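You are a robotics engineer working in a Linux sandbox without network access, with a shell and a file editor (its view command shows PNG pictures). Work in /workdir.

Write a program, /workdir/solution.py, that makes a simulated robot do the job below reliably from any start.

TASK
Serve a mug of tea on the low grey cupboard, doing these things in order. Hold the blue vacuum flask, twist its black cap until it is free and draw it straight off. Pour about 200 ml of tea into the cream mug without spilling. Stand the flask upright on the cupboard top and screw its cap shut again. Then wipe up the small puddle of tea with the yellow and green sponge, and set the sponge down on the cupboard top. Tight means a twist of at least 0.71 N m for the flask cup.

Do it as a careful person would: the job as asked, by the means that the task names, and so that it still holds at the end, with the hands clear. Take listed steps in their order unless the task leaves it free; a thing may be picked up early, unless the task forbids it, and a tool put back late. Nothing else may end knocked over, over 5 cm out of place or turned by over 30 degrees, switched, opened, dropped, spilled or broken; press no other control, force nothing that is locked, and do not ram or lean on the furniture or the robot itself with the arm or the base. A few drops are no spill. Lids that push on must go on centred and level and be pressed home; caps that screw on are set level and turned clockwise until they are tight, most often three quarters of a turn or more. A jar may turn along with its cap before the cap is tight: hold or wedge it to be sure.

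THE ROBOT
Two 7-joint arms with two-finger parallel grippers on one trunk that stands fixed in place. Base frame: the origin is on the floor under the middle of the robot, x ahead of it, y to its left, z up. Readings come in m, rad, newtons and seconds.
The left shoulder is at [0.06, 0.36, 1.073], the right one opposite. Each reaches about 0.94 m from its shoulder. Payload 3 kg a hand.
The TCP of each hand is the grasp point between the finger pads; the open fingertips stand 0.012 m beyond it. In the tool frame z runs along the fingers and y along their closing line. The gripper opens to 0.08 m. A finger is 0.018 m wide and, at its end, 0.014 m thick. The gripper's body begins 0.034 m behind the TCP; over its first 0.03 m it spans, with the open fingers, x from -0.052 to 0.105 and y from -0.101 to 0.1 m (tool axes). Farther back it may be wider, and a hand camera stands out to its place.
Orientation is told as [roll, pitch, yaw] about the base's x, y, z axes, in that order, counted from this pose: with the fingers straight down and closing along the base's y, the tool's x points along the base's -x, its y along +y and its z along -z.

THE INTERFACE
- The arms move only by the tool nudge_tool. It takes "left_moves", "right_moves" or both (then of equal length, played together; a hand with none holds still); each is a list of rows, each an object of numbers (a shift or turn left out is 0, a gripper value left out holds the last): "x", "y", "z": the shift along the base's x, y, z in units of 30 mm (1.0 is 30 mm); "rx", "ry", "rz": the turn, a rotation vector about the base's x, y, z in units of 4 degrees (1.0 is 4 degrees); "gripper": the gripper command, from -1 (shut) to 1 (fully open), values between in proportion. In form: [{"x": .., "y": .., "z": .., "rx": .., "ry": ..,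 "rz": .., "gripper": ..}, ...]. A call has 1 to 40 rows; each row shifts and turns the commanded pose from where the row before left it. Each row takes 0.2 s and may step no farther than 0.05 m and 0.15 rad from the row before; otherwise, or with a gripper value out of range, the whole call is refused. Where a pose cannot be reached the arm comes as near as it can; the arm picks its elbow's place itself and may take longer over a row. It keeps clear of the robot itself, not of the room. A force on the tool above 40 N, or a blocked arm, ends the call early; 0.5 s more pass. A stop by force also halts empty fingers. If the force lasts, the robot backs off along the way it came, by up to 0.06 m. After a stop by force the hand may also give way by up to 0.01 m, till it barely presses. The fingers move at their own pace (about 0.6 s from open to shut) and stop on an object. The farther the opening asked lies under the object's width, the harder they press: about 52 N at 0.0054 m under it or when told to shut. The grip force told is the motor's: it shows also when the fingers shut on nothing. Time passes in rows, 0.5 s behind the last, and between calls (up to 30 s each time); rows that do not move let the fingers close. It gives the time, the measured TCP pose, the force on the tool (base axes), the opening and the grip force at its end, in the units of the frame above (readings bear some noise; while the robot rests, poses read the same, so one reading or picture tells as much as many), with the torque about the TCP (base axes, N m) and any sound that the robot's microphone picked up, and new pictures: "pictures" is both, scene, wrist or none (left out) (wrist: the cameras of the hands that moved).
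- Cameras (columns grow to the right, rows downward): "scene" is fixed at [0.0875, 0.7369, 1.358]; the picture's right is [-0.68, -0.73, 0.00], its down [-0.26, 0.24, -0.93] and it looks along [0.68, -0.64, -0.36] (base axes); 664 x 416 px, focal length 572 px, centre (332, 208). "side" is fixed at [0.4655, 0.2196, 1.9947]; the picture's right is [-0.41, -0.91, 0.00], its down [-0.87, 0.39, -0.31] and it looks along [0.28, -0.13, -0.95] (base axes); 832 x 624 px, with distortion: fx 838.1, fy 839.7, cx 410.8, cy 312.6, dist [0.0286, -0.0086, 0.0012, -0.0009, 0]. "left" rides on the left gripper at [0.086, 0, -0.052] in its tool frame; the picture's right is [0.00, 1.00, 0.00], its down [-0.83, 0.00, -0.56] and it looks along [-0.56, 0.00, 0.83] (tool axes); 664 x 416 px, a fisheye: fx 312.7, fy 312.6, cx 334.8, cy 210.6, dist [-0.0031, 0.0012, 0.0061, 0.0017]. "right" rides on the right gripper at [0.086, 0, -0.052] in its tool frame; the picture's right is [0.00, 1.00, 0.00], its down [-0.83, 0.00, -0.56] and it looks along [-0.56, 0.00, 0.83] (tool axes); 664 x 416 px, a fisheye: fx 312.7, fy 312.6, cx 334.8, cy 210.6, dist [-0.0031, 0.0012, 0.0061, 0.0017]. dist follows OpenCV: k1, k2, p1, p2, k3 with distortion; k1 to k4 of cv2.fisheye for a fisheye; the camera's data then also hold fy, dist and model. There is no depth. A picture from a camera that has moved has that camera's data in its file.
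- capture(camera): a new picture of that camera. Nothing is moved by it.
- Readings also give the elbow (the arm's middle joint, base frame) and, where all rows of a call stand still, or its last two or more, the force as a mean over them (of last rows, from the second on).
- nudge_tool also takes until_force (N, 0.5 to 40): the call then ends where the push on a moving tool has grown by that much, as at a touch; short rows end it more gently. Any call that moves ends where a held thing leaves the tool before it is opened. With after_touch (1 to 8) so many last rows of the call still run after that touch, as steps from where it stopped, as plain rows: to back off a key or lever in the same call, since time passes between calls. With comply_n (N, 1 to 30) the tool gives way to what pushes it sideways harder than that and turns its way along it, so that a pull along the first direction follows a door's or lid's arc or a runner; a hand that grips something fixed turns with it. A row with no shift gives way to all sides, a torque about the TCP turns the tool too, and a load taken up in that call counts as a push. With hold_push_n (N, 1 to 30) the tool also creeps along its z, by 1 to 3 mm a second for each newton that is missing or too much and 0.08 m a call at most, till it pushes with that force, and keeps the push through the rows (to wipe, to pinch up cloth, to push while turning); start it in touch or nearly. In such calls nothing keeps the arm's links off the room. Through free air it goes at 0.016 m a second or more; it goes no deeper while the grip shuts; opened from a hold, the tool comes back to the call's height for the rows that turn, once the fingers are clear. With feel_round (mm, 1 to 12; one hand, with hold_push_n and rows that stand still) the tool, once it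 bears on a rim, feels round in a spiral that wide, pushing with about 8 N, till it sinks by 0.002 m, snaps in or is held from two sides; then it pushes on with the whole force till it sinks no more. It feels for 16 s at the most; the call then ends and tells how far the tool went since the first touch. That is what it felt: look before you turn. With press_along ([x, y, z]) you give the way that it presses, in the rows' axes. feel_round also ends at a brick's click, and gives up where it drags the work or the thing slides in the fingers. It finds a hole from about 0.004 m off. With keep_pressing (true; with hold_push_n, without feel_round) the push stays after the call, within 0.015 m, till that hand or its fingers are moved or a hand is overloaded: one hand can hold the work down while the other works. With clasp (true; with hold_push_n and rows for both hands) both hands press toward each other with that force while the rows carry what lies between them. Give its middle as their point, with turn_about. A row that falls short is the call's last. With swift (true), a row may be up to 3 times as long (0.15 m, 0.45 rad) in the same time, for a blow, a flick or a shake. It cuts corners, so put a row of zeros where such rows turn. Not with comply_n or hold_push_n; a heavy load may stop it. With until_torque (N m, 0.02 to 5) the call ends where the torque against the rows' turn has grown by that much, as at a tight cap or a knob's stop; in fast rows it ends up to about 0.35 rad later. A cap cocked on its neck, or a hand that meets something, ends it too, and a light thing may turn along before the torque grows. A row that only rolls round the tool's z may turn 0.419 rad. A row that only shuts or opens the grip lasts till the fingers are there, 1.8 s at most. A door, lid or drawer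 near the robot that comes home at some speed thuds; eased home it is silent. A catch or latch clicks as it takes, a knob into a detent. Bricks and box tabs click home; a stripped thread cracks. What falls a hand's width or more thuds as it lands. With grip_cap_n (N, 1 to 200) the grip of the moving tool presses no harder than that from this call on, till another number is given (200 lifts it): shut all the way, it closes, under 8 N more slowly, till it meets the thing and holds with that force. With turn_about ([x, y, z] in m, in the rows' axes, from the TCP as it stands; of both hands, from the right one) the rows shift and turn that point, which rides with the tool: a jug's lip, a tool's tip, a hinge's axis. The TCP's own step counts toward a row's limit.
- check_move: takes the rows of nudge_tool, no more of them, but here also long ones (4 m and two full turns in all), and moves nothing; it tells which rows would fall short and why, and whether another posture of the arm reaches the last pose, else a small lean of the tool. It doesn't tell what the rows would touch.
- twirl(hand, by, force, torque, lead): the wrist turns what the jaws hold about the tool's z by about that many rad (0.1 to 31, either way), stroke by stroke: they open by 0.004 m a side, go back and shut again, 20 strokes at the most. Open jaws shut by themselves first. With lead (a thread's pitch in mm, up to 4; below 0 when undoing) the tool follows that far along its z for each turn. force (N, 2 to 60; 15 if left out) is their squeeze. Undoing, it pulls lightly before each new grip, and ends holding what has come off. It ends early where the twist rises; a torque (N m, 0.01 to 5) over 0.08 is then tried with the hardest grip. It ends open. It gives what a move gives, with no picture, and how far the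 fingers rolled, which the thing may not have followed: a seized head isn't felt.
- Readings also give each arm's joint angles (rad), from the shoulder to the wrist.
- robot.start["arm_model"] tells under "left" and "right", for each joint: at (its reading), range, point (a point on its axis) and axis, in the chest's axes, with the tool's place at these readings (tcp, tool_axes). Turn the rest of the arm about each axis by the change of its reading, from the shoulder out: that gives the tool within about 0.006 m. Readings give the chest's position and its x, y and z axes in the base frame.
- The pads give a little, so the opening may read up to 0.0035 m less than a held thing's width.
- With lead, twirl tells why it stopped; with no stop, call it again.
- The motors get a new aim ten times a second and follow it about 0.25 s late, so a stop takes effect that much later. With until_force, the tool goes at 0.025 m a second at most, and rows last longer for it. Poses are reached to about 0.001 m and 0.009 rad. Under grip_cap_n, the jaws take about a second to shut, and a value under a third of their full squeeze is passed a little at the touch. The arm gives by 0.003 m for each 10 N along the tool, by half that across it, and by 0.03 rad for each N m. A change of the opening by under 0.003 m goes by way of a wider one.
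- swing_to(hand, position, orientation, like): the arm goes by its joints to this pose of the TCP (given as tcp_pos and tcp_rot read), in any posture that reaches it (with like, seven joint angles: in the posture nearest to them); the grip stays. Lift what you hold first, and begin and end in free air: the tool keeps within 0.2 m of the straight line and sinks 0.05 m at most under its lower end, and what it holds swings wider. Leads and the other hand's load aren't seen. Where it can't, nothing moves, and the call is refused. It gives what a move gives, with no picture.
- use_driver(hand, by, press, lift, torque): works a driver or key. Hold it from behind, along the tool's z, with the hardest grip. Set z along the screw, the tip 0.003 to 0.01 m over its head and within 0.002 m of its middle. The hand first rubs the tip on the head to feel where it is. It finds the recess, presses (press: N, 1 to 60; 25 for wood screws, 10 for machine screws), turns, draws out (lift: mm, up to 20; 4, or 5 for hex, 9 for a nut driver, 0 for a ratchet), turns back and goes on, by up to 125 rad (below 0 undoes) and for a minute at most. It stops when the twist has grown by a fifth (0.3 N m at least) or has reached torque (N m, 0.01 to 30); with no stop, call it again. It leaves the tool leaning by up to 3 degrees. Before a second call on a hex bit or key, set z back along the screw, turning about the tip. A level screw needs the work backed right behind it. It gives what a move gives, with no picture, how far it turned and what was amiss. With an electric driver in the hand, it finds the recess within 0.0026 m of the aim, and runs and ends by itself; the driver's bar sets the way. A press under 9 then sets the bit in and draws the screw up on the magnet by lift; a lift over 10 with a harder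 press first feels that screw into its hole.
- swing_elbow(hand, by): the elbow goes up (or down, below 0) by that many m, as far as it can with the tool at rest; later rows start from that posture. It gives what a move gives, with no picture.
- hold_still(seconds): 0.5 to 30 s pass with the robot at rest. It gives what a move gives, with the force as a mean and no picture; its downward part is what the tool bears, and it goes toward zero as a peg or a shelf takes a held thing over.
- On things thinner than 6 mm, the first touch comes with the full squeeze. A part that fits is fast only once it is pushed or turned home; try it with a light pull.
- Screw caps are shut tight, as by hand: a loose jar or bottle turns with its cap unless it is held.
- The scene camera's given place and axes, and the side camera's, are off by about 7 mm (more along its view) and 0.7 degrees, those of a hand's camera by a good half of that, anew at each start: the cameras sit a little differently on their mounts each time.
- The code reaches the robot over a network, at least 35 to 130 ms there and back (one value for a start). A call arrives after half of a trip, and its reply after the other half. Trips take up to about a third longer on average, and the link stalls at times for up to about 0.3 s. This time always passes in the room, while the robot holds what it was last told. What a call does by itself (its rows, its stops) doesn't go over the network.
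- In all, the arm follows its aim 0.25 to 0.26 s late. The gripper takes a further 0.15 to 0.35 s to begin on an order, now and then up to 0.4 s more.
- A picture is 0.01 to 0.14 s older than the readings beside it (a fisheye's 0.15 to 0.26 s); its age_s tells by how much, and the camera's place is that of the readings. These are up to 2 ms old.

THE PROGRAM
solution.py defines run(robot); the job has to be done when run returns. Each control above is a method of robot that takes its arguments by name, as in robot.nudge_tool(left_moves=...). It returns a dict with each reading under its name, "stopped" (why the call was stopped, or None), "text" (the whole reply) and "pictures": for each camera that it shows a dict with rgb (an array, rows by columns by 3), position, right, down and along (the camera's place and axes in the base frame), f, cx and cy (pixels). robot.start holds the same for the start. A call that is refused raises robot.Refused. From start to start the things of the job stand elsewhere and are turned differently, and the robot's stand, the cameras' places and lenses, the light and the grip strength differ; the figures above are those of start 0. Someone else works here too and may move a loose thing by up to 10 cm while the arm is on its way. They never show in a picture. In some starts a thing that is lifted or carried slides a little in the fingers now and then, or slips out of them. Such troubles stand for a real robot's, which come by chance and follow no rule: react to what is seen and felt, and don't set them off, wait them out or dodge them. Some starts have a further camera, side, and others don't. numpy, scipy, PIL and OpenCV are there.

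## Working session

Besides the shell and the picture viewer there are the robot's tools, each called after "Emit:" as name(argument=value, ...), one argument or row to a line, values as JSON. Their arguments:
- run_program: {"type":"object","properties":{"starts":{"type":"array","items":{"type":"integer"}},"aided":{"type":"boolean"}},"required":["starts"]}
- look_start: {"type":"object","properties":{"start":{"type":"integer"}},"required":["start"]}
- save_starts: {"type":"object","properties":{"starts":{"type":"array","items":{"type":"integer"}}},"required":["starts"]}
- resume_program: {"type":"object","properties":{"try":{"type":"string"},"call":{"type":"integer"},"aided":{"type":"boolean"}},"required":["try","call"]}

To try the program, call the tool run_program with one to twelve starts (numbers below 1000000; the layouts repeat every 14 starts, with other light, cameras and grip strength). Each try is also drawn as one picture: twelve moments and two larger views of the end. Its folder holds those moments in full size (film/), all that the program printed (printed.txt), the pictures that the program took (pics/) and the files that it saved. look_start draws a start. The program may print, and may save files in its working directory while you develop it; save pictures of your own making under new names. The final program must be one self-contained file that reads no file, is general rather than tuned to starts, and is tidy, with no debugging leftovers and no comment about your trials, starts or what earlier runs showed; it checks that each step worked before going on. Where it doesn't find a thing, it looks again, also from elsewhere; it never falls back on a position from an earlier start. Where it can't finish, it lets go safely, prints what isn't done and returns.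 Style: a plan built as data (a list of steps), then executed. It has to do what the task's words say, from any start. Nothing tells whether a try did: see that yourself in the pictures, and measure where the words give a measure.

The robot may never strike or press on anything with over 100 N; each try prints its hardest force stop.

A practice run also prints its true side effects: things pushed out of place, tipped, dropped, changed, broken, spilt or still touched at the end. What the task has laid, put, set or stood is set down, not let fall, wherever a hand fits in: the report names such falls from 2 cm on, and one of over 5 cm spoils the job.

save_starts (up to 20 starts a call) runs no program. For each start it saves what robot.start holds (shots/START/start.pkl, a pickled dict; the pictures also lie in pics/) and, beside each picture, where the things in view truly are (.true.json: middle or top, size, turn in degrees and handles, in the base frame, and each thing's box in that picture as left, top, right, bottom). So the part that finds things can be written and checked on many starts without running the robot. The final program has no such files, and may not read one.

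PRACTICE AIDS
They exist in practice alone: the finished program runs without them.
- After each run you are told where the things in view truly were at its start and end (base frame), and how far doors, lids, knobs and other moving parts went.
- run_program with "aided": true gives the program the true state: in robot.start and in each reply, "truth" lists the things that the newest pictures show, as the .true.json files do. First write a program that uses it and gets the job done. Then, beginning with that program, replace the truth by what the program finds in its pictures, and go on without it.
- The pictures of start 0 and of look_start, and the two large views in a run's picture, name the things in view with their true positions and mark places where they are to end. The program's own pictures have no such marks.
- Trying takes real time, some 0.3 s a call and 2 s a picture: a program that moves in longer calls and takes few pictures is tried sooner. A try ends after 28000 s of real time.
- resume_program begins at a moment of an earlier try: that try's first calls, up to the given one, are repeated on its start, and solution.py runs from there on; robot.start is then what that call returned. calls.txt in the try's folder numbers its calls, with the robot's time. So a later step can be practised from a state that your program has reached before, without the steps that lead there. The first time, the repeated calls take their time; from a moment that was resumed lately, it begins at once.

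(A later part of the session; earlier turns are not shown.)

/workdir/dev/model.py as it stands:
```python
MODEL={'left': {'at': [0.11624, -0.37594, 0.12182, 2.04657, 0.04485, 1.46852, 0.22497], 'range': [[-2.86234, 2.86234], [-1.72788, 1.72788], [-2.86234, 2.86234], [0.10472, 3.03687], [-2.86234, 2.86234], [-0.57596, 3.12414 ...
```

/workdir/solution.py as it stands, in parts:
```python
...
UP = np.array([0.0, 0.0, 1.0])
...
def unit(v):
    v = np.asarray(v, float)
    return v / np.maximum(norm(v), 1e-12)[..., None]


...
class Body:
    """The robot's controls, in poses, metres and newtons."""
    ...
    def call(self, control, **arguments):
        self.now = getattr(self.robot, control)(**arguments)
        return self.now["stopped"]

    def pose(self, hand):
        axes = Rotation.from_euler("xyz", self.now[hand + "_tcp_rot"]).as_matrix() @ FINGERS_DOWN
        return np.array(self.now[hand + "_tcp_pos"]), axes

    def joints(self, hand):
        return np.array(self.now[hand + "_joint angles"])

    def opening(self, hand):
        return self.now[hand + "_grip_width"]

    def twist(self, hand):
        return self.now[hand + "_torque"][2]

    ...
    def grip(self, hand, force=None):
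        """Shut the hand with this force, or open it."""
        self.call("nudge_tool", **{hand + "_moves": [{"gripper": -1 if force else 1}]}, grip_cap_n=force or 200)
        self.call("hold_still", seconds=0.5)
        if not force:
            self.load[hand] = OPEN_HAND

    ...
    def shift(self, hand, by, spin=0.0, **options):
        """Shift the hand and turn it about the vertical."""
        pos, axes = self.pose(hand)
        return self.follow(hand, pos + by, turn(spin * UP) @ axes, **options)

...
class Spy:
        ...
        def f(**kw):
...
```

View /workdir/runs/009_start0/film.png

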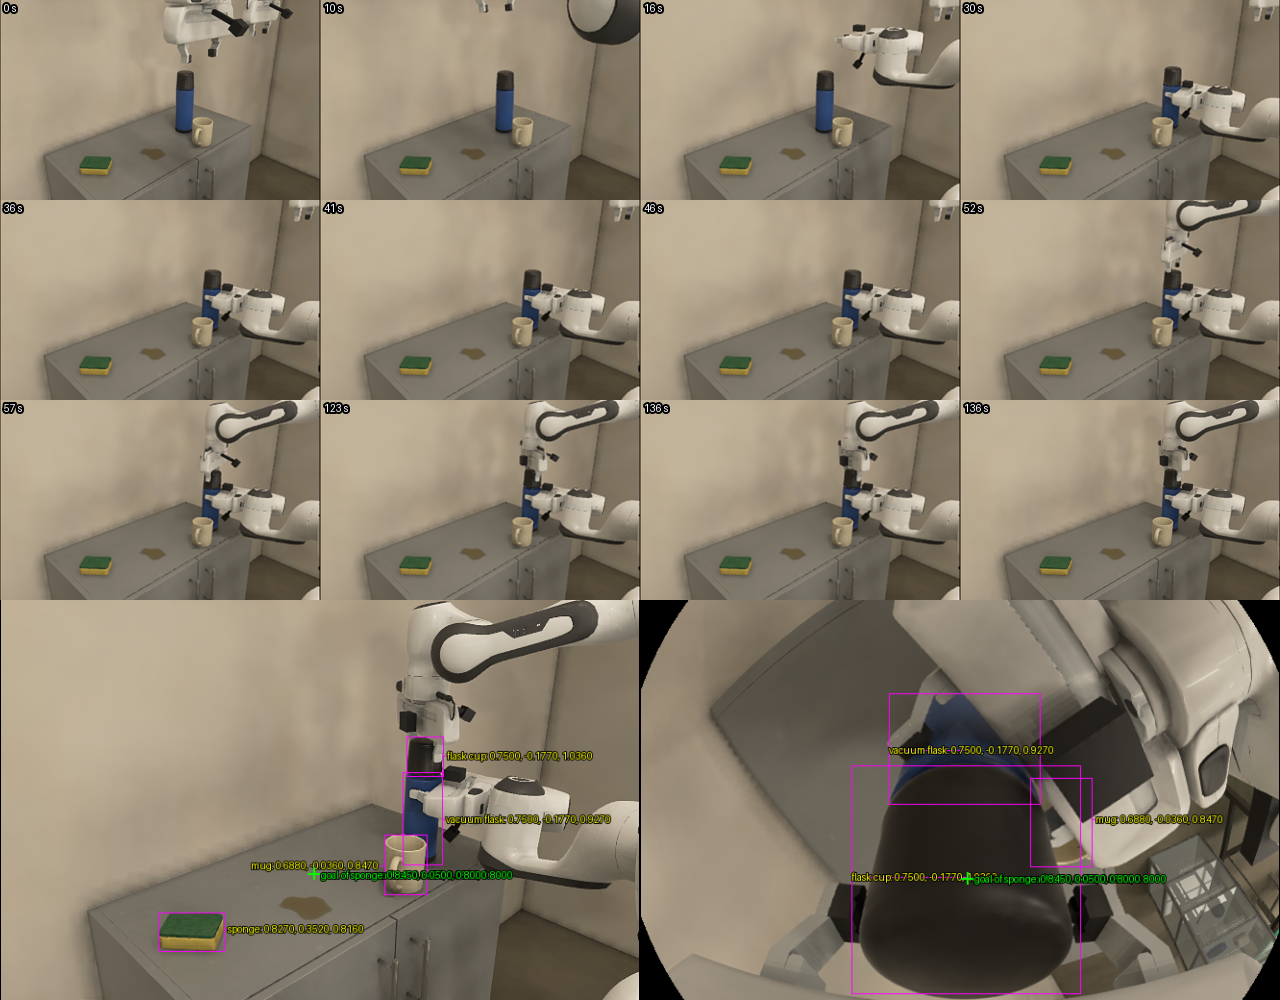

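View /workdir/runs/009_start8/film.png

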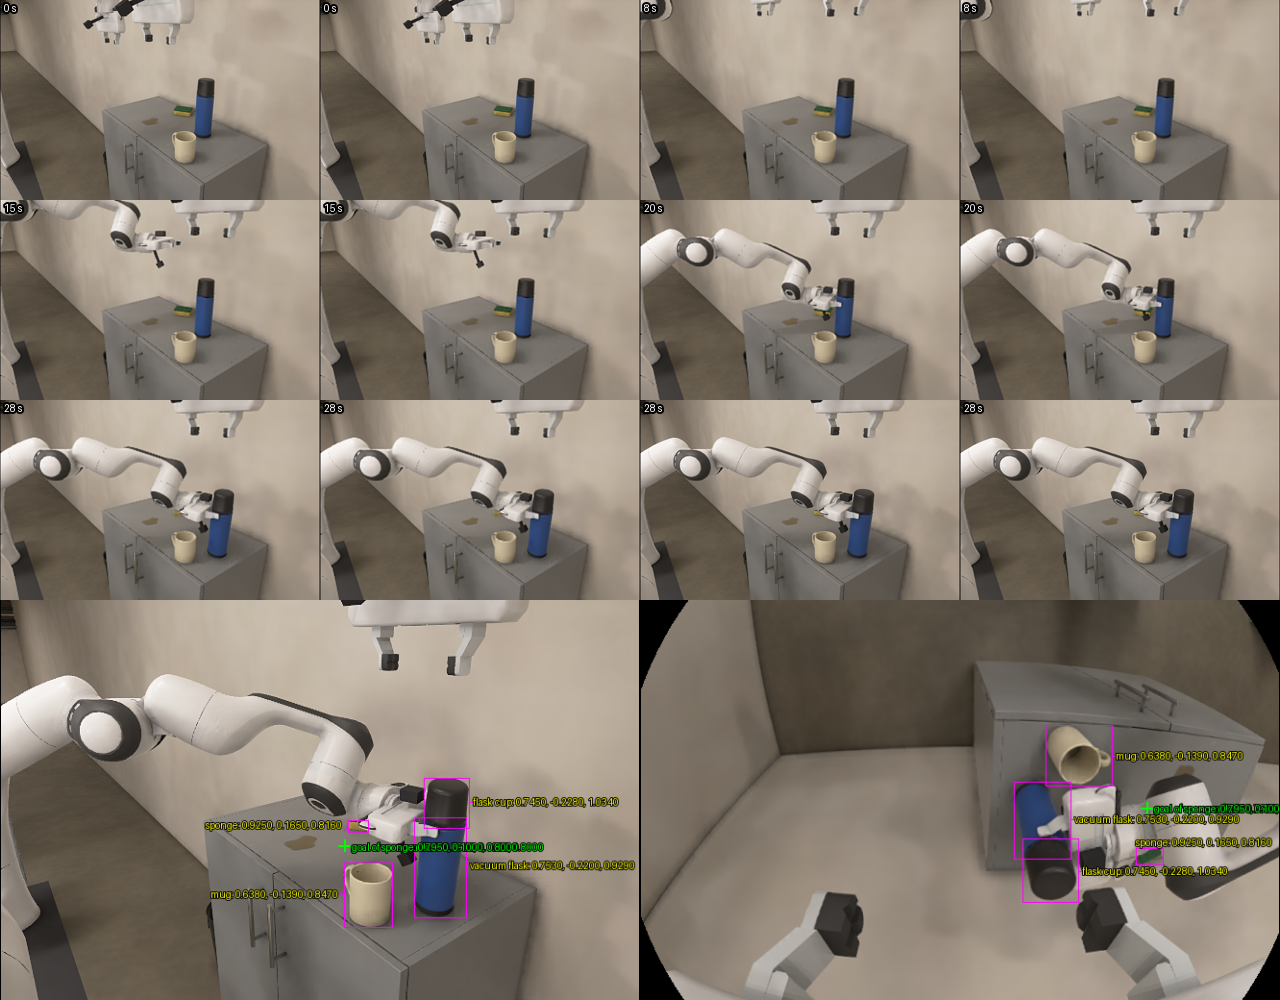

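```bash
cd /workdir; grep poured runs/009*/printed.txt; cat runs/009_start8/calls.txt | cut -c1-300 | tail -5; ls runs/009_start8 runs/009_start8/film; grep -h twirl runs/009*/printed.txt | cut -c1-220
```

```text
runs/009_start13/printed.txt:poured 225 ml
runs/009_start3/printed.txt:poured 203 ml
runs/009_start6/printed.txt:poured 205 ml
runs/009_start9/printed.txt:poured 204 ml
17 20.9 s nudge_tool
18 21.0 s capture
19 22.6 s nudge_tool
20 23.7 s hold_still
21 27.7 s nudge_tool
runs/009_start8:
calls.txt
film
film.png
pics
printed.txt
shots.pkl
solution.py

runs/009_start8/film:
00_0s.png
01_0s.png
02_8s.png
03_8s.png
04_15s.png
05_15s.png
06_20s.png
07_20s.png
08_28s.png
09_28s.png
10_28s.png
11_28s.png
46 110s twirl r [ 0.749 -0.175  1.048] w79.9 F[ 0.13 -0.26 -0.31] Tz-0.02 fingers rolled: -6.231 strokes: 6 stopped: it turns too hard, or the strokes slip, at about 2.86 N m
47 123s twirl r [ 0.75  -0.174  1.049] w79.9 F[ 0.39 -0.29  0.03] Tz0.01 fingers rolled: -0.105 strokes: 2 stopped: it turns too hard, or the strokes slip, at about 2.31 N m
48 136s twirl r [ 0.75  -0.174  1.05 ] w79.9 F[ 0.3  -0.21  0.11] Tz0.0 fingers rolled: -0.105 strokes: 2 stopped: it turns too hard, or the strokes slip, at about 2.11 N m
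48 94s twirl l [ 0.65  -0.1    1.052] w72.8 F[ 0.3  0.3 -1.3] Tz-0.02 flask c@[ 0  0 12] t0 fingers rolled: -7.505 strokes: 3 stopped: it has come off its thread and is still held
49 96s twirl l [ 0.651 -0.05   1.053] w73.1 F[ 0.1 -0.2 -0.5] Tz0.01 flask c@[ 0  0 11] t1 fingers rolled: -7.505 strokes: 3 stopped: it has come off its thread and is still held
126 338s twirl l [ 0.649 -0.053  1.044] w80.1 F[ 0.08 -0.25  0.04] Tz-0.02 fingers rolled: 5.794 strokes: 4 stopped: the twist at the wrist rose to the torque asked for
46 89s twirl l [ 0.65  -0.05   1.053] w73.1 F[ 0.1 -0.2 -1.1] Tz-0.03 flask c@[-1  0 11] t0 fingers rolled: -7.505 strokes: 3 stopped: it has come off its thread and is still held
121 319s twirl l [ 0.651 -0.05   1.044] w79.7 F[0.09 0.24 0.21] Tz0.03 fingers rolled: 8.936 strokes: 5 stopped: the twist at the wrist rose to the torque asked for
47 121s twirl l [0.676 0.325 1.049] w80.2 F[0.45 0.78 0.09] Tz-0.02 fingers rolled: -7.645 strokes: 6 stopped: it turns too hard, or the strokes slip, at about 2.94 N m
48 134s twirl l [0.676 0.326 1.049] w80.2 F[ 0.09  0.51 -0.24] Tz0.01 fingers rolled: -0.087 strokes: 2 stopped: it turns too hard, or the strokes slip, at about 2.51 N m
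49 146s twirl l [0.677 0.326 1.05 ] w80.2 F[0.14 0.08 0.04] Tz-0.02 fingers rolled: -0.122 strokes: 2 stopped: it turns too hard, or the strokes slip, at about 1.59 N m
28 76s twirl r [ 0.631 -0.128  1.053] w72.5 F[-0.1 -0.1 -0.5] Tz-0.01 flask c@[ 0  0 10] t1 fingers rolled: -9.425 strokes: 4 stopped: it has come off its thread and is still held
102 290s twirl r [ 0.626 -0.126  1.042] w80.0 F[ 0.29 -0.37 -0.36] Tz0.01 fingers rolled: 5.847 strokes: 5 stopped: the twist at the wrist rose to the torque asked for
49 103s twirl r [0.7   0.003 1.054] w72.2 F[ 0.1  0.3 -0.2] Tz0.0 flask c@[ 0  0 12] t1 fingers rolled: -9.076 strokes: 4 stopped: it has come off its thread and is still held
126 337s twirl r [ 0.698 -0.002  1.045] w79.8 F[-0.2  -0.47  0.12] Tz0.01 fingers rolled: 5.847 strokes: 5 stopped: the twist at the wrist rose to the torque asked for
```

```bash
cd /workdir/dev; cat model.py | cut -c1-200 | head -5; cat > xhead.py <<'EOF'

# ---- experiment helpers
np.set_printoptions(precision=4,suppress=True,linewidth=220)
def mkbody(robot):
    st=dict(robot.start); st.setdefault('arm_model',MODEL); robot.start=st
    return Body(robot)
def tr(b,n):
    for t in b.now.get('truth',[]):
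        if t['name']==n: return t
    return dict(centre=[0,0,0],yaw=None,tilt=None)
def log(b,h,tag=''):
    r=b.now; p,R=b.pose(h); c=tr(b,'flask cup'); f=tr(b,'vacuum flask')
    ex=[l for l in r['text'].split('\n') if not l.startswith(('left_','right_','chest','time','truth')) and 'joints allow' not in l]
    print(tag,f"{r['time']:.1f}",p,'z',R[:,2],f"j7 {b.joints(h)[6]:.2f} w{b.opening(h)*1000:.1f}",'F',r[h+'_force'],'T',r[h+'_torque'],'cap',np.array(c['centre']),c.get('yaw'),c.get('tilt'),'fl',np.array(f['centre']),f.get('yaw'),f.get('tilt'),*[e[:100] for e in ex])
EOF
cat > x1.py <<'EOF'
def run(robot):
    b=mkbody(robot); h='right'
    b.call('hold_still',seconds=0.5); log(b,h,'start')
    for stroke in range(3):
        b.grip(h); 
        j7=b.joints(h)[6]; print('j7',j7)
        b.shift(h,np.zeros(3),spin=-0.3,swivel=0.14); s=np.sign(b.joints(h)[6]-j7)
        back=(2.0-s*b.joints(h)[6])
        b.shift(h,np.zeros(3),spin=-back/2,swivel=0.14); b.shift(h,np.zeros(3),spin=-back/2,swivel=0.14); log(b,h,'back')
        b.grip(h,35); log(b,h,'grip')
        for k in range(16):
            b.call('nudge_tool',right_moves=[dict(z=0.004*0.25/6.283/2/0.03,rz=np.degrees(0.125)/4)]*2); log(b,h,f'{stroke}.{k}')
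            if abs(b.twist(h))>1.5: break
        if abs(b.twist(h))>1.5: break
    for k in range(6):
        b.call('nudge_tool',right_moves=[dict(z=0.001/0.03)]); log(b,h,'pull')
EOF
cat ../src/[a-d]_*.py model.py xhead.py x1.py > ../solution.py
```

```text
MODEL={'left': {'at': [0.11624, -0.37594, 0.12182, 2.04657, 0.04485, 1.46852, 0.22497], 'range': [[-2.86234, 2.86234], [-1.72788, 1.72788], [-2.86234, 2.86234], [0.10472, 3.03687], [-2.86234, 2.86234]
```

Emit:
resume_program(
  try="009_start0",
  call=45,
  aided=true,
)

```text
start 0: the program ran to its end; ended at 153 s after 76 calls; force stops 0; side effects: flask is still touched; flask/cap is still touched; sponge was laid on the spill, not wiped over it; picture: runs/010_start0/film.png
truly, at the start (base frame, m): vacuum flask middle [0.82, -0.085, 0.926], turned 119.0 degrees; mug middle [0.688, -0.036, 0.847], turned 110.0 degrees; low cupboard top top [0.845, 0.05, 0.8], turned -90.0 degrees; sponge middle [0.827, 0.352, 0.816]; flask cup middle [0.82, -0.085, 1.032], turned 119.0 degrees
truly, at the end (base frame, m): vacuum flask middle [0.751, -0.177, 0.926], turned 119.0 degrees; mug middle [0.688, -0.036, 0.847], turned 110.0 degrees; low cupboard top top [0.845, 0.05, 0.8], turned -90.0 degrees; sponge middle [0.827, 0.352, 0.816]; flask cup middle [0.751, -0.177, 1.045], turned 125.0 degrees
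.751 -0.177  0.926] 119.0 0
2.9 142.7 [ 0.7517 -0.1766  1.0512] z [ 0.0048  0.0024 -1.    ] j7 -0.55 w73.2 F [-0.3, -0.4, 0.4] T [0.0, -0.03, 0.03] cap [ 0.751 -0.177  1.037] 39.0 0 fl [ 0.751 -0.177  0.926] 119.0 0
2.10 143.7 [ 0.7515 -0.1769  1.0519] z [ 0.0036  0.0026 -1.    ] j7 -0.79 w73.2 F [1.5, 0.2, 0.2] T [-0.01, 0.01, 0.02] cap [ 0.752 -0.177  1.038] 53.0 0 fl [ 0.751 -0.177  0.926] 119.0 0
2.11 144.7 [ 0.7521 -0.1763  1.0511] z [-0.0015  0.0024 -1.    ] j7 -1.03 w73.2 F [-1.4, -0.6, -0.3] T [-0.05, 0.1, -0.03] cap [ 0.752 -0.177  1.037] 67.0 0 fl [ 0.751 -0.177  0.927] 119.0 0
2.12 145.8 [ 0.7516 -0.1761  1.0526] z [ 0.0019  0.005  -1.    ] j7 -1.27 w73.2 F [-0.9, 0.1, 0.3] T [0.01, -0.04, 0.0] cap [ 0.752 -0.176  1.039] 82.0 0 fl [ 0.751 -0.177  0.926] 119.0 0
2.13 146.7 [ 0.7509 -0.1764  1.0514] z [ 0.0008  0.0044 -1.    ] j7 -1.51 w73.2 F [-0.1, -1.1, -0.1] T [0.02, 0.0, 0.02] cap [ 0.751 -0.177  1.038] 96.0 0 fl [ 0.751 -0.177  0.927] 119.0 0
2.14 147.7 [ 0.7512 -0.1762  1.0521] z [-0.0035  0.0061 -1.    ] j7 -1.75 w73.2 F [0.4, -0.5, -0.4] T [0.0, 0.0, -0.04] cap [ 0.751 -0.176  1.038] 110.0 0 fl [ 0.751 -0.177  0.927] 119.0 0
2.15 148.7 [ 0.7512 -0.1772  1.0527] z [-0.0049  0.005  -1.    ] j7 -1.99 w73.2 F [-0.4, -0.6, -0.3] T [-0.03, -0.02, -0.01] cap [ 0.751 -0.177  1.039] 125.0 0 fl [ 0.751 -0.177  0.927] 119.0 0
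pull 149.4 [ 0.7512 -0.1771  1.0534] z [-0.0035  0.0036 -1.    ] j7 -1.99 w73.2 F [0.0, -0.1, -0.7] T [-0.03, -0.04, 0.02] cap [ 0.751 -0.177  1.04 ] 125.0 0 fl [ 0.751 -0.177  0.926] 119.0 0
pull 150.2 [ 0.7511 -0.1769  1.0542] z [-0.0035  0.0036 -1.    ] j7 -1.99 w73.2 F [0.5, 0.4, -0.6] T [-0.03, 0.02, 0.0] cap [ 0.751 -0.177  1.041] 125.0 0 fl [ 0.751 -0.177  0.926] 119.0 0
pull 151.0 [ 0.7511 -0.1769  1.0553] z [-0.0035  0.0036 -1.    ] j7 -1.99 w73.2 F [0.5, -0.4, -0.3] T [0.01, -0.02, -0.01] cap [ 0.751 -0.177  1.042] 125.0 0 fl [ 0.751 -0.177  0.926] 119.0 0
pull 151.8 [ 0.7511 -0.177   1.0562] z [-0.0035  0.0036 -1.    ] j7 -1.99 w73.2 F [1.1, 0.1, -0.7] T [-0.01, 0.0, -0.02] cap [ 0.751 -0.177  1.042] 125.0 0 fl [ 0.751 -0.177  0.926] 119.0 0
pull 152.5 [ 0.7512 -0.1771  1.057 ] z [-0.0035  0.0036 -1.    ] j7 -1.99 w73.2 F [-0.2, 0.2, -0.8] T [-0.02, -0.01, 0.01] cap [ 0.751 -0.177  1.043] 125.0 0 fl [ 0.751 -0.177  0.926] 119.0 0
pull 153.3 [ 0.7512 -0.1771  1.0584] z [-0.0049  0.005  -1.    ] j7 -1.99 w73.2 F [0.1, 0.1, 0.2] T [-0.01, -0.02, 0.01] cap [ 0.751 -0.177  1.045] 125.0 0 fl [ 0.751 -0.177  0.926] 119.0 0
```

```bash
cd /workdir; cut -c1-200 runs/010_start0/printed.txt | sed 's/ fl .*\] / /' | awk 'NR<8 || NR%2==0' | head -45
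```

```text
start 62.7 [ 0.7515 -0.1763  1.0441] z [ 0.0019  0.0097 -1.    ] j7 -0.69 w71.6 F [-0.9, 2.6, 2.5] T [0.11, 0.23, -0.09] cap [ 0.751 -0.177  1.032] 159.0 0 119.0 0
j7 -0.689
back 71.7 [ 0.7515 -0.1767  1.0431] z [ 0.0012 -0.0053 -1.    ] j7 1.90 w79.9 F [-0.1, 0.8, -0.4] T [-0.04, 0.0, -0.01] cap [ 0.751 -0.177  1.032] 158.0 0 119.0 0
grip 74.6 [ 0.7512 -0.1765  1.0432] z [ 0.0012 -0.0053 -1.    ] j7 1.90 w71.4 F [0.0, -0.2, 0.0] T [-0.02, -0.01, -0.01] cap [ 0.751 -0.177  1.032] 158.0 0 119.0 0
0.0 76.4 [ 0.7512 -0.1765  1.0434] z [ 0.0024 -0.0048 -1.    ] j7 1.67 w71.4 F [-0.7, 0.4, -0.4] T [0.01, -0.03, -0.02] cap [ 0.751 -0.177  1.033] 172.0 0 119.0 0
0.1 77.3 [ 0.7512 -0.1766  1.0436] z [ 0.0035 -0.0041 -1.    ] j7 1.43 w71.4 F [0.7, -0.7, -3.0] T [0.05, -0.03, -0.02] cap [ 0.751 -0.177  1.033] -174.0 0 119.0 0
0.2 78.3 [ 0.7516 -0.1764  1.0438] z [ 0.0028 -0.0042 -1.    ] j7 1.19 w71.4 F [-1.0, -0.8, -0.1] T [0.03, 0.0, -0.01] cap [ 0.752 -0.177  1.033] -160.0 0 119.0 0
0.3 79.3 [ 0.7518 -0.1764  1.0438] z [ 0.0043 -0.0012 -1.    ] j7 0.95 w71.4 F [-0.9, -0.8, -2.7] T [0.05, -0.09, -0.01] cap [ 0.752 -0.177  1.033] -145.0 0 119.0 0
0.5 81.2 [ 0.7519 -0.1769  1.0442] z [ 0.0017  0.0027 -1.    ] j7 0.46 w71.4 F [-2.3, 1.4, -0.5] T [0.03, 0.02, -0.03] cap [ 0.752 -0.177  1.033] -116.0 0 119.0 0
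0.7 83.2 [ 0.7517 -0.1769  1.0443] z [ 0.0021  0.0037 -1.    ] j7 -0.01 w71.4 F [-1.4, 0.1, -2.9] T [0.05, -0.04, -0.03] cap [ 0.752 -0.177  1.034] -88.0 0 119.0 0
0.9 85.1 [ 0.7516 -0.177   1.0446] z [ 0.0001  0.0071 -1.    ] j7 -0.49 w71.4 F [0.3, -0.1, -4.3] T [0.0, 0.03, -0.03] cap [ 0.752 -0.177  1.034] -59.0 0 119.0 0
0.11 87.0 [ 0.7516 -0.1766  1.0451] z [-0.0013  0.0057 -1.    ] j7 -0.96 w71.4 F [-0.4, -1.1, -2.9] T [0.0, -0.02, 0.01] cap [ 0.752 -0.177  1.034] -31.0 0 119.0 0
0.13 89.0 [ 0.7516 -0.1767  1.0454] z [-0.0053  0.0061 -1.    ] j7 -1.44 w71.4 F [-1.9, -0.2, -3.4] T [0.06, -0.02, -0.08] cap [ 0.752 -0.177  1.035] -2.0 0 119.0 0
0.15 90.9 [ 0.7515 -0.1768  1.0459] z [-0.0068  0.0035 -1.    ] j7 -1.92 w71.4 F [-0.9, 0.6, -6.3] T [0.0, -0.09, -0.04] cap [ 0.752 -0.177  1.035] 27.0 0 119.0 0
back 102.0 [ 0.7517 -0.1766  1.0463] z [ 0.0015 -0.0052 -1.    ] j7 1.85 w80.0 F [-1.0, -0.9, -0.8] T [0.04, -0.01, -0.01] cap [ 0.751 -0.177  1.035] 27.0 0 119.0 0
1.0 105.6 [ 0.7513 -0.1767  1.0465] z [ 0.0027 -0.0046 -1.    ] j7 1.61 w72.9 F [-0.4, 0.5, 0.4] T [0.05, 0.04, 0.0] cap [ 0.751 -0.177  1.035] 41.0 0 119.0 0
1.2 107.6 [ 0.7513 -0.1767  1.0468] z [ 0.0046 -0.0028 -1.    ] j7 1.14 w72.9 F [0.9, -0.1, -0.2] T [-0.03, -0.01, 0.01] cap [ 0.751 -0.177  1.035] 70.0 0 119.0 0
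1.4 109.5 [ 0.7514 -0.1768  1.0469] z [ 0.0054 -0.0002 -1.    ] j7 0.66 w72.9 F [-0.4, -0.3, -0.1] T [-0.01, 0.02, -0.01] cap [ 0.751 -0.177  1.036] 98.0 0 119.0 0
1.6 111.5 [ 0.7509 -0.1772  1.0472] z [ 0.0068  0.0026 -1.    ] j7 0.18 w72.9 F [0.1, 0.5, -0.8] T [0.02, 0.01, -0.03] cap [ 0.751 -0.177  1.036] 127.0 0 119.0 0
1.8 113.4 [ 0.7515 -0.177   1.0478] z [ 0.0031  0.0044 -1.    ] j7 -0.30 w72.9 F [-0.8, 0.4, -0.4] T [-0.04, -0.02, 0.03] cap [ 0.751 -0.177  1.036] 156.0 0 119.0 0
1.10 115.3 [ 0.751  -0.1769  1.0479] z [ 0.0006  0.0054 -1.    ] j7 -0.78 w72.9 F [0.8, 1.1, -0.4] T [0.02, -0.04, 0.0] cap [ 0.751 -0.177  1.037] -176.0 0 119.0 0
1.12 117.3 [ 0.7516 -0.1762  1.0484] z [-0.     0.003 -1.   ] j7 -1.25 w72.9 F [0.3, 0.6, -1.4] T [-0.01, -0.02, 0.02] cap [ 0.751 -0.176  1.037] -147.0 0 119.0 0
1.14 119.2 [ 0.7513 -0.1767  1.0488] z [-0.0019  0.0035 -1.    ] j7 -1.74 w72.9 F [0.5, 0.2, -0.9] T [0.03, 0.0, 0.0] cap [ 0.751 -0.177  1.037] -118.0 0 119.0 0
j7 -1.976
grip 132.9 [ 0.7509 -0.1767  1.0496] z [-0.0003 -0.003  -1.    ] j7 1.85 w73.2 F [0.0, 0.1, 0.6] T [-0.01, 0.0, 0.02] cap [ 0.751 -0.177  1.036] -105.0 0 119.0 0
2.1 134.9 [ 0.7512 -0.177   1.0497] z [ 0.0016 -0.0037 -1.    ] j7 1.37 w73.2 F [-0.2, -0.5, -0.3] T [-0.02, -0.02, 0.0] cap [ 0.751 -0.177  1.036] -76.0 0 119.0 0
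2.3 136.8 [ 0.7513 -0.1765  1.0497] z [ 0.0011 -0.0034 -1.    ] j7 0.89 w73.2 F [0.7, -1.0, 0.1] T [0.0, 0.03, -0.01] cap [ 0.751 -0.176  1.036] -47.0 0 119.0 0
2.5 138.8 [ 0.7513 -0.1766  1.0514] z [ 0.0072  0.0009 -1.    ] j7 0.40 w73.2 F [0.2, 0.2, -0.7] T [-0.01, 0.0, -0.01] cap [ 0.751 -0.176  1.038] -19.0 0 119.0 0
2.7 140.8 [ 0.7518 -0.1767  1.051 ] z [ 0.0054 -0.0002 -1.    ] j7 -0.07 w73.2 F [-0.4, -0.5, 0.5] T [0.03, 0.02, -0.05] cap [ 0.752 -0.177  1.037] 10.0 0 119.0 0
2.9 142.7 [ 0.7517 -0.1766  1.0512] z [ 0.0048  0.0024 -1.    ] j7 -0.55 w73.2 F [-0.3, -0.4, 0.4] T [0.0, -0.03, 0.03] cap [ 0.751 -0.177  1.037] 39.0 0 119.0 0
2.11 144.7 [ 0.7521 -0.1763  1.0511] z [-0.0015  0.0024 -1.    ] j7 -1.03 w73.2 F [-1.4, -0.6, -0.3] T [-0.05, 0.1, -0.03] cap [ 0.752 -0.177  1.037] 67.0 0 119.0 0
2.13 146.7 [ 0.7509 -0.1764  1.0514] z [ 0.0008  0.0044 -1.    ] j7 -1.51 w73.2 F [-0.1, -1.1, -0.1] T [0.02, 0.0, 0.02] cap [ 0.751 -0.177  1.038] 96.0 0 119.0 0
2.15 148.7 [ 0.7512 -0.1772  1.0527] z [-0.0049  0.005  -1.    ] j7 -1.99 w73.2 F [-0.4, -0.6, -0.3] T [-0.03, -0.02, -0.01] cap [ 0.751 -0.177  1.039] 125.0 0 119.0 0
pull 150.2 [ 0.7511 -0.1769  1.0542] z [-0.0035  0.0036 -1.    ] j7 -1.99 w73.2 F [0.5, 0.4, -0.6] T [-0.03, 0.02, 0.0] cap [ 0.751 -0.177  1.041] 125.0 0 119.0 0
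pull 151.8 [ 0.7511 -0.177   1.0562] z [-0.0035  0.0036 -1.    ] j7 -1.99 w73.2 F [1.1, 0.1, -0.7] T [-0.01, 0.0, -0.02] cap [ 0.751 -0.177  1.042] 125.0 0 119.0 0
pull 153.3 [ 0.7512 -0.1771  1.0584] z [-0.0049  0.005  -1.    ] j7 -1.99 w73.2 F [0.1, 0.1, 0.2] T [-0.01, -0.02, 0.01] cap [ 0.751 -0.177  1.045] 125.0 0 119.0 0
```

```bash
cd /workdir/dev; cat > x2.py <<'EOF'
def run(robot):
    b=mkbody(robot); h='right'
    b.call('hold_still',seconds=0.5); log(b,h,'start'); print(b.joints('right'),b.joints('left'))
    print([t for t in b.now['truth'] if 'flask' in t['name']])
    b.grip(h,35); log(b,h,'grip')
    for k in range(4):
        b.call('nudge_tool',right_moves=[dict(rz=np.degrees(0.03)/4)]); log(b,h,f'ccw'); print('   left',b.now['left_force'],b.now['left_torque'])
    for k in range(8):
        b.call('nudge_tool',right_moves=[dict(rz=-np.degrees(0.03)/4)]); log(b,h,f'cw'); print('   left',b.now['left_force'],b.now['left_torque'])
    for k in range(4):
        b.call('nudge_tool',right_moves=[dict(rz=np.degrees(0.03)/4)]); log(b,h,f'ccw')
    for k in range(6):
        b.call('nudge_tool',right_moves=[dict(z=0.001/0.03)]); log(b,h,'pull'); print('   left',b.now['left_force'],b.now['left_torque'])
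    for k in range(6):
        b.call('nudge_tool',right_moves=[dict(rz=np.degrees(0.06)/4)]); log(b,h,f'ccw')
EOF
cat ../src/[a-d]_*.py model.py xhead.py x2.py > ../solution.py
```

```text
(no output)
```

Emit:
resume_program(
  try="009_start0",
  call=46,
  aided=true,
)

```text
start 0: the program ran to its end; ended at 136 s after 31 calls; force stops 0; side effects: flask is still touched; flask/cap is still touched; sponge was laid on the spill, not wiped over it; picture: runs/011_start0/film.png
truly, at the start (base frame, m): vacuum flask middle [0.82, -0.085, 0.926], turned 119.0 degrees; mug middle [0.688, -0.036, 0.847], turned 110.0 degrees; low cupboard top top [0.845, 0.05, 0.8], turned -90.0 degrees; sponge middle [0.827, 0.352, 0.816]; flask cup middle [0.82, -0.085, 1.032], turned 119.0 degrees
truly, at the end (base frame, m): vacuum flask middle [0.75, -0.177, 0.927], turned 126.0 degrees; mug middle [0.688, -0.036, 0.847], turned 110.0 degrees; low cupboard top top [0.845, 0.05, 0.8], turned -90.0 degrees; sponge middle [0.827, 0.352, 0.816]; flask cup middle [0.749, -0.177, 1.042], turned 168.0 degrees
59 w73.1 F [3.0, -2.1, -1.6] T [0.02, -0.03, -0.06] cap [ 0.749 -0.177  1.036] 147.0 0 fl [ 0.75  -0.177  0.927] 126.0 0
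   left [-4.7, 3.6, 0.8] [-0.13, -0.14, 0.07]
pull 127.8 [ 0.7496 -0.1765  1.0489] z [-0.0103  0.0033 -0.9999] j7 -0.59 w73.1 F [3.3, -2.6, -4.5] T [0.05, -0.12, -0.05] cap [ 0.749 -0.177  1.036] 147.0 0 fl [ 0.75  -0.177  0.927] 126.0 0
   left [-3.9, 4.0, 1.0] [-0.14, -0.15, 0.04]
pull 128.6 [ 0.7499 -0.1756  1.0515] z [-0.0108  0.0011 -0.9999] j7 -0.59 w73.1 F [1.1, -2.1, -0.7] T [-0.07, -0.1, 0.03] cap [ 0.749 -0.176  1.039] 147.0 1 fl [ 0.75  -0.177  0.927] 126.0 0
   left [-1.0, 1.4, 0.2] [-0.16, 0.04, 0.01]
pull 129.3 [ 0.7497 -0.1757  1.0519] z [-0.0101  0.0019 -0.9999] j7 -0.59 w73.1 F [2.4, -1.3, -1.0] T [-0.04, -0.09, 0.03] cap [ 0.749 -0.177  1.039] 147.0 0 fl [ 0.75  -0.177  0.927] 126.0 0
   left [-1.5, 1.1, 0.7] [-0.14, 0.01, 0.01]
pull 130.1 [ 0.7498 -0.1752  1.0538] z [-0.0101  0.0019 -0.9999] j7 -0.59 w73.1 F [0.9, -2.5, -1.0] T [-0.11, -0.07, 0.02] cap [ 0.749 -0.176  1.041] 147.0 1 fl [ 0.75  -0.177  0.927] 126.0 0
   left [-1.0, 1.3, 0.7] [-0.19, 0.09, -0.02]
pull 130.9 [ 0.7496 -0.1753  1.0541] z [-0.0101  0.0019 -0.9999] j7 -0.59 w73.1 F [2.4, -2.1, -1.5] T [-0.03, -0.09, 0.04] cap [ 0.749 -0.176  1.042] 147.0 0 fl [ 0.75  -0.177  0.927] 126.0 0
   left [-2.6, 1.8, 1.1] [-0.17, 0.04, 0.03]
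ccw 131.6 [ 0.7491 -0.1756  1.0548] z [-0.0073  0.0052 -1.    ] j7 -0.66 w73.1 F [2.9, -2.1, -0.7] T [-0.11, -0.14, 0.04] cap [ 0.749 -0.176  1.042] 150.0 1 fl [ 0.75  -0.177  0.927] 126.0 0
ccw 132.4 [ 0.749  -0.1758  1.0553] z [-0.0101  0.0064 -0.9999] j7 -0.71 w73.1 F [2.6, -2.4, -1.3] T [-0.13, -0.11, -0.02] cap [ 0.749 -0.176  1.043] 154.0 1 fl [ 0.75  -0.177  0.927] 126.0 0
ccw 133.2 [ 0.7489 -0.1759  1.0552] z [-0.0079  0.0043 -1.    ] j7 -0.77 w73.1 F [2.3, -2.3, -1.2] T [-0.13, -0.14, 0.0] cap [ 0.749 -0.177  1.042] 157.0 1 fl [ 0.75  -0.177  0.927] 126.0 0
ccw 133.9 [ 0.7494 -0.1756  1.0553] z [-0.0082  0.0061 -0.9999] j7 -0.83 w73.1 F [2.7, -2.9, -0.7] T [-0.12, -0.11, -0.04] cap [ 0.749 -0.177  1.043] 160.0 1 fl [ 0.75  -0.177  0.927] 126.0 0
ccw 134.7 [ 0.7494 -0.1753  1.0546] z [-0.0083  0.0034 -1.    ] j7 -0.89 w73.1 F [2.2, -3.1, -0.8] T [-0.17, -0.09, 0.01] cap [ 0.749 -0.176  1.042] 164.0 1 fl [ 0.75  -0.177  0.927] 126.0 0
ccw 135.5 [ 0.7497 -0.1757  1.0544] z [-0.0111  0.0016 -0.9999] j7 -0.94 w73.1 F [1.1, -1.9, -1.6] T [-0.05, -0.09, 0.01] cap [ 0.749 -0.177  1.042] 167.0 1 fl [ 0.75  -0.177  0.927] 126.0 0
```

```bash
cd /workdir; cut -c1-700 runs/011_start0/printed.txt | sed 's/ fl .*\] / /' 
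```

```text
start 111.4 [ 0.749  -0.175   1.0485] z [-0.0151  0.0084 -0.9999] j7 -0.60 w80.3 F [0.0, -0.6, 0.4] T [0.0, -0.01, -0.03] cap [ 0.75  -0.178  1.036] 147.0 0 126.0 0
[ 0.178  0.56   0.112  1.328 -0.049  1.269 -0.6  ] [ 1.367  1.604 -1.393  0.988 -0.288  0.661  1.85 ]
[{'name': 'vacuum flask', 'centre': [0.75, -0.178, 0.926], 'size': [0.076, 0.076, 0.253], 'yaw': 126.0, 'tilt': 0, 'foot_top_z': [0.8, 1.053]}, {'name': 'flask cup', 'centre': [0.75, -0.178, 1.036], 'size': [0.074, 0.072, 0.066], 'yaw': 147.0, 'tilt': 0, 'foot_top_z': [1.003, 1.069]}]
grip 114.0 [ 0.7499 -0.1761  1.0488] z [-0.0099  0.0068 -0.9999] j7 -0.60 w73.1 F [5.2, -1.7, 0.1] T [0.01, 0.01, 0.09] cap [ 0.749 -0.177  1.036] 147.0 0 126.0 0
ccw 114.8 [ 0.7501 -0.1757  1.0488] z [-0.0107  0.0058 -0.9999] j7 -0.62 w73.1 F [2.6, -1.4, 0.0] T [0.01, 0.04, -0.26] cap [ 0.749 -0.176  1.036] 148.0 0 127.0 0
   left [-2.4, 1.1, -0.3] [-0.18, -0.08, 0.31]
ccw 115.5 [ 0.7497 -0.1752  1.0488] z [-0.0123  0.0069 -0.9999] j7 -0.63 w73.1 F [2.7, -1.1, -0.7] T [0.06, -0.11, -0.84] cap [ 0.749 -0.176  1.036] 149.0 0 127.0 0
   left [-2.4, -0.1, 0.6] [-0.21, -0.1, 0.83]
ccw 116.3 [ 0.7493 -0.1748  1.0488] z [-0.0125  0.0067 -0.9999] j7 -0.64 w73.1 F [1.6, 0.0, -0.2] T [0.04, -0.02, -1.2] cap [ 0.749 -0.176  1.036] 150.0 0 128.0 0
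   left [0.4, -1.0, -0.3] [-0.23, -0.14, 1.2]
ccw 117.1 [ 0.749  -0.1742  1.0486] z [-0.0159  0.0052 -0.9999] j7 -0.66 w73.1 F [-0.4, 1.9, 0.6] T [-0.08, 0.14, -1.74] cap [ 0.749 -0.175  1.036] 151.0 0 129.0 0
   left [1.2, -2.9, 0.2] [-0.08, -0.11, 1.77]
cw 117.8 [ 0.7493 -0.1746  1.0486] z [-0.0159  0.0054 -0.9999] j7 -0.65 w73.1 F [0.2, 0.7, 0.0] T [0.0, 0.01, -1.33] cap [ 0.749 -0.175  1.036] 150.0 0 128.0 0
   left [0.3, -0.2, -0.1] [-0.1, -0.02, 1.33]
cw 118.6 [ 0.7491 -0.1755  1.0487] z [-0.013   0.0061 -0.9999] j7 -0.63 w73.1 F [2.5, -1.2, -0.6] T [-0.15, 0.05, -0.79] cap [ 0.749 -0.176  1.036] 149.0 0 128.0 0
   left [-2.8, 2.3, 1.2] [-0.08, 0.08, 0.74]
cw 119.4 [ 0.7496 -0.1761  1.0487] z [-0.0141  0.0047 -0.9999] j7 -0.62 w73.1 F [2.2, -1.3, 1.3] T [-0.09, 0.04, -0.2] cap [ 0.749 -0.177  1.036] 148.0 0 127.0 0
   left [-3.6, 4.3, 0.6] [-0.02, 0.06, 0.15]
cw 120.1 [ 0.7497 -0.1763  1.0487] z [-0.0125  0.0037 -0.9999] j7 -0.60 w73.1 F [3.9, -3.6, -0.5] T [-0.12, 0.13, 0.03] cap [ 0.749 -0.177  1.036] 147.0 0 126.0 0
   left [-3.7, 3.9, 1.0] [-0.12, -0.17, -0.01]
cw 120.9 [ 0.7499 -0.1761  1.0487] z [-0.0124  0.004  -0.9999] j7 -0.57 w73.1 F [2.0, -4.1, -0.4] T [0.05, 0.02, 0.05] cap [ 0.749 -0.177  1.036] 145.0 0 126.0 0
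   left [-2.5, 4.3, 0.9] [-0.19, -0.19, -0.1]
cw 121.7 [ 0.7498 -0.1761  1.0487] z [-0.0115  0.0052 -0.9999] j7 -0.54 w73.1 F [3.7, -3.5, 0.2] T [-0.11, 0.17, 0.09] cap [ 0.749 -0.177  1.036] 143.0 0 126.0 0
   left [-5.2, 3.7, 0.7] [-0.17, -0.15, -0.04]
cw 122.4 [ 0.75   -0.1759  1.0487] z [-0.0107  0.0033 -0.9999] j7 -0.52 w73.1 F [3.8, -4.3, 0.0] T [0.03, 0.0, 0.03] cap [ 0.749 -0.177  1.036] 142.0 0 126.0 0
   left [-3.3, 4.0, 0.8] [-0.22, -0.06, -0.05]
cw 123.2 [ 0.7501 -0.1757  1.0486] z [-0.012   0.0023 -0.9999] j7 -0.49 w73.1 F [4.3, -4.8, 1.0] T [0.02, 0.03, 0.06] cap [ 0.75  -0.177  1.036] 140.0 0 126.0 0
   left [-4.5, 5.0, -0.1] [-0.21, -0.09, -0.06]
ccw 124.0 [ 0.7508 -0.1763  1.0486] z [-0.0135  0.0062 -0.9999] j7 -0.51 w73.1 F [2.5, -2.8, -0.3] T [-0.15, -0.15, -0.07] cap [ 0.75  -0.177  1.036] 142.0 0 126.0 0
ccw 124.7 [ 0.7504 -0.1761  1.0487] z [-0.0122  0.0045 -0.9999] j7 -0.54 w73.1 F [2.9, -3.1, -0.1] T [-0.07, 0.06, -0.05] cap [ 0.75  -0.177  1.036] 143.0 0 126.0 0
ccw 125.5 [ 0.7506 -0.1762  1.0487] z [-0.0123  0.0041 -0.9999] j7 -0.56 w73.1 F [3.9, -2.3, -1.0] T [0.05, -0.01, -0.05] cap [ 0.75  -0.177  1.036] 145.0 0 126.0 0
ccw 126.3 [ 0.7505 -0.1761  1.0487] z [-0.0124  0.0038 -0.9999] j7 -0.59 w73.1 F [3.0, -3.3, -0.4] T [0.03, 0.0, -0.06] cap [ 0.75  -0.177  1.036] 147.0 0 126.0 0
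pull 127.0 [ 0.7499 -0.1764  1.0489] z [-0.0118  0.0046 -0.9999] j7 -0.59 w73.1 F [3.0, -2.1, -1.6] T [0.02, -0.03, -0.06] cap [ 0.749 -0.177  1.036] 147.0 0 126.0 0
   left [-4.7, 3.6, 0.8] [-0.13, -0.14, 0.07]
pull 127.8 [ 0.7496 -0.1765  1.0489] z [-0.0103  0.0033 -0.9999] j7 -0.59 w73.1 F [3.3, -2.6, -4.5] T [0.05, -0.12, -0.05] cap [ 0.749 -0.177  1.036] 147.0 0 126.0 0
   left [-3.9, 4.0, 1.0] [-0.14, -0.15, 0.04]
pull 128.6 [ 0.7499 -0.1756  1.0515] z [-0.0108  0.0011 -0.9999] j7 -0.59 w73.1 F [1.1, -2.1, -0.7] T [-0.07, -0.1, 0.03] cap [ 0.749 -0.176  1.039] 147.0 1 126.0 0
   left [-1.0, 1.4, 0.2] [-0.16, 0.04, 0.01]
pull 129.3 [ 0.7497 -0.1757  1.0519] z [-0.0101  0.0019 -0.9999] j7 -0.59 w73.1 F [2.4, -1.3, -1.0] T [-0.04, -0.09, 0.03] cap [ 0.749 -0.177  1.039] 147.0 0 126.0 0
   left [-1.5, 1.1, 0.7] [-0.14, 0.01, 0.01]
pull 130.1 [ 0.7498 -0.1752  1.0538] z [-0.0101  0.0019 -0.9999] j7 -0.59 w73.1 F [0.9, -2.5, -1.0] T [-0.11, -0.07, 0.02] cap [ 0.749 -0.176  1.041] 147.0 1 126.0 0
   left [-1.0, 1.3, 0.7] [-0.19, 0.09, -0.02]
pull 130.9 [ 0.7496 -0.1753  1.0541] z [-0.0101  0.0019 -0.9999] j7 -0.59 w73.1 F [2.4, -2.1, -1.5] T [-0.03, -0.09, 0.04] cap [ 0.749 -0.176  1.042] 147.0 0 126.0 0
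   left [-2.6, 1.8, 1.1] [-0.17, 0.04, 0.03]
ccw 131.6 [ 0.7491 -0.1756  1.0548] z [-0.0073  0.0052 -1.    ] j7 -0.66 w73.1 F [2.9, -2.1, -0.7] T [-0.11, -0.14, 0.04] cap [ 0.749 -0.176  1.042] 150.0 1 126.0 0
ccw 132.4 [ 0.749  -0.1758  1.0553] z [-0.0101  0.0064 -0.9999] j7 -0.71 w73.1 F [2.6, -2.4, -1.3] T [-0.13, -0.11, -0.02] cap [ 0.749 -0.176  1.043] 154.0 1 126.0 0
ccw 133.2 [ 0.7489 -0.1759  1.0552] z [-0.0079  0.0043 -1.    ] j7 -0.77 w73.1 F [2.3, -2.3, -1.2] T [-0.13, -0.14, 0.0] cap [ 0.749 -0.177  1.042] 157.0 1 126.0 0
ccw 133.9 [ 0.7494 -0.1756  1.0553] z [-0.0082  0.0061 -0.9999] j7 -0.83 w73.1 F [2.7, -2.9, -0.7] T [-0.12, -0.11, -0.04] cap [ 0.749 -0.177  1.043] 160.0 1 126.0 0
ccw 134.7 [ 0.7494 -0.1753  1.0546] z [-0.0083  0.0034 -1.    ] j7 -0.89 w73.1 F [2.2, -3.1, -0.8] T [-0.17, -0.09, 0.01] cap [ 0.749 -0.176  1.042] 164.0 1 126.0 0
ccw 135.5 [ 0.7497 -0.1757  1.0544] z [-0.0111  0.0016 -0.9999] j7 -0.94 w73.1 F [1.1, -1.9, -1.6] T [-0.05, -0.09, 0.01] cap [ 0.749 -0.177  1.042] 167.0 1 126.0 0
```

```bash
cd /workdir/dev; cat > x3.py <<'EOF'
def lg(b,h,tag=''):
    r=b.now; p,R=b.pose(h); f=tr(b,'vacuum flask'); c=tr(b,'flask cup')
    ax=unit(np.array(c['centre'])-f['centre'])
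    ex=[l for l in r['text'].split('\n') if not l.startswith(('left_','right_','chest','time','truth')) and 'joints allow' not in l]
    print(tag,f"{r['time']:.1f}",p,f"w{b.opening(h)*1000:.1f} g{r[h+'_grip_force']}",'F',r[h+'_force'],'Ttool',np.round(np.array(r[h+'_torque'])@R,2),'off',np.round((np.array(f['centre'])-p)@R*1000).astype(int),'ax',np.round(ax@R,2),f.get('yaw'),f.get('tilt'),*[e[:150] for e in ex])
def run(robot):
    b=mkbody(robot); h='left'
    b.call('hold_still',seconds=0.5); lg(b,h,'start')
    for k in range(6):
        b.shift(h,0.008*UP); lg(b,h,'up')
    for k in range(10):
        b.shift(h,np.array([-0.012,0,0])); lg(b,h,'side')
    for k in range(5):
        b.call('hold_still',seconds=2); lg(b,h,'still')
    for k in range(8):
        b.shift(h,np.array([0,0.03*(-1)**k,0])); lg(b,h,'side')
    for k in range(5):
        b.call('hold_still',seconds=10); lg(b,h,'still')
    for k in range(8):
        b.shift(h,np.array([0,0.03*(-1)**k,0])); lg(b,h,'side')
EOF
cat ../src/[a-d]_*.py model.py xhead.py x3.py > ../solution.py
```

```text
(no output)
```

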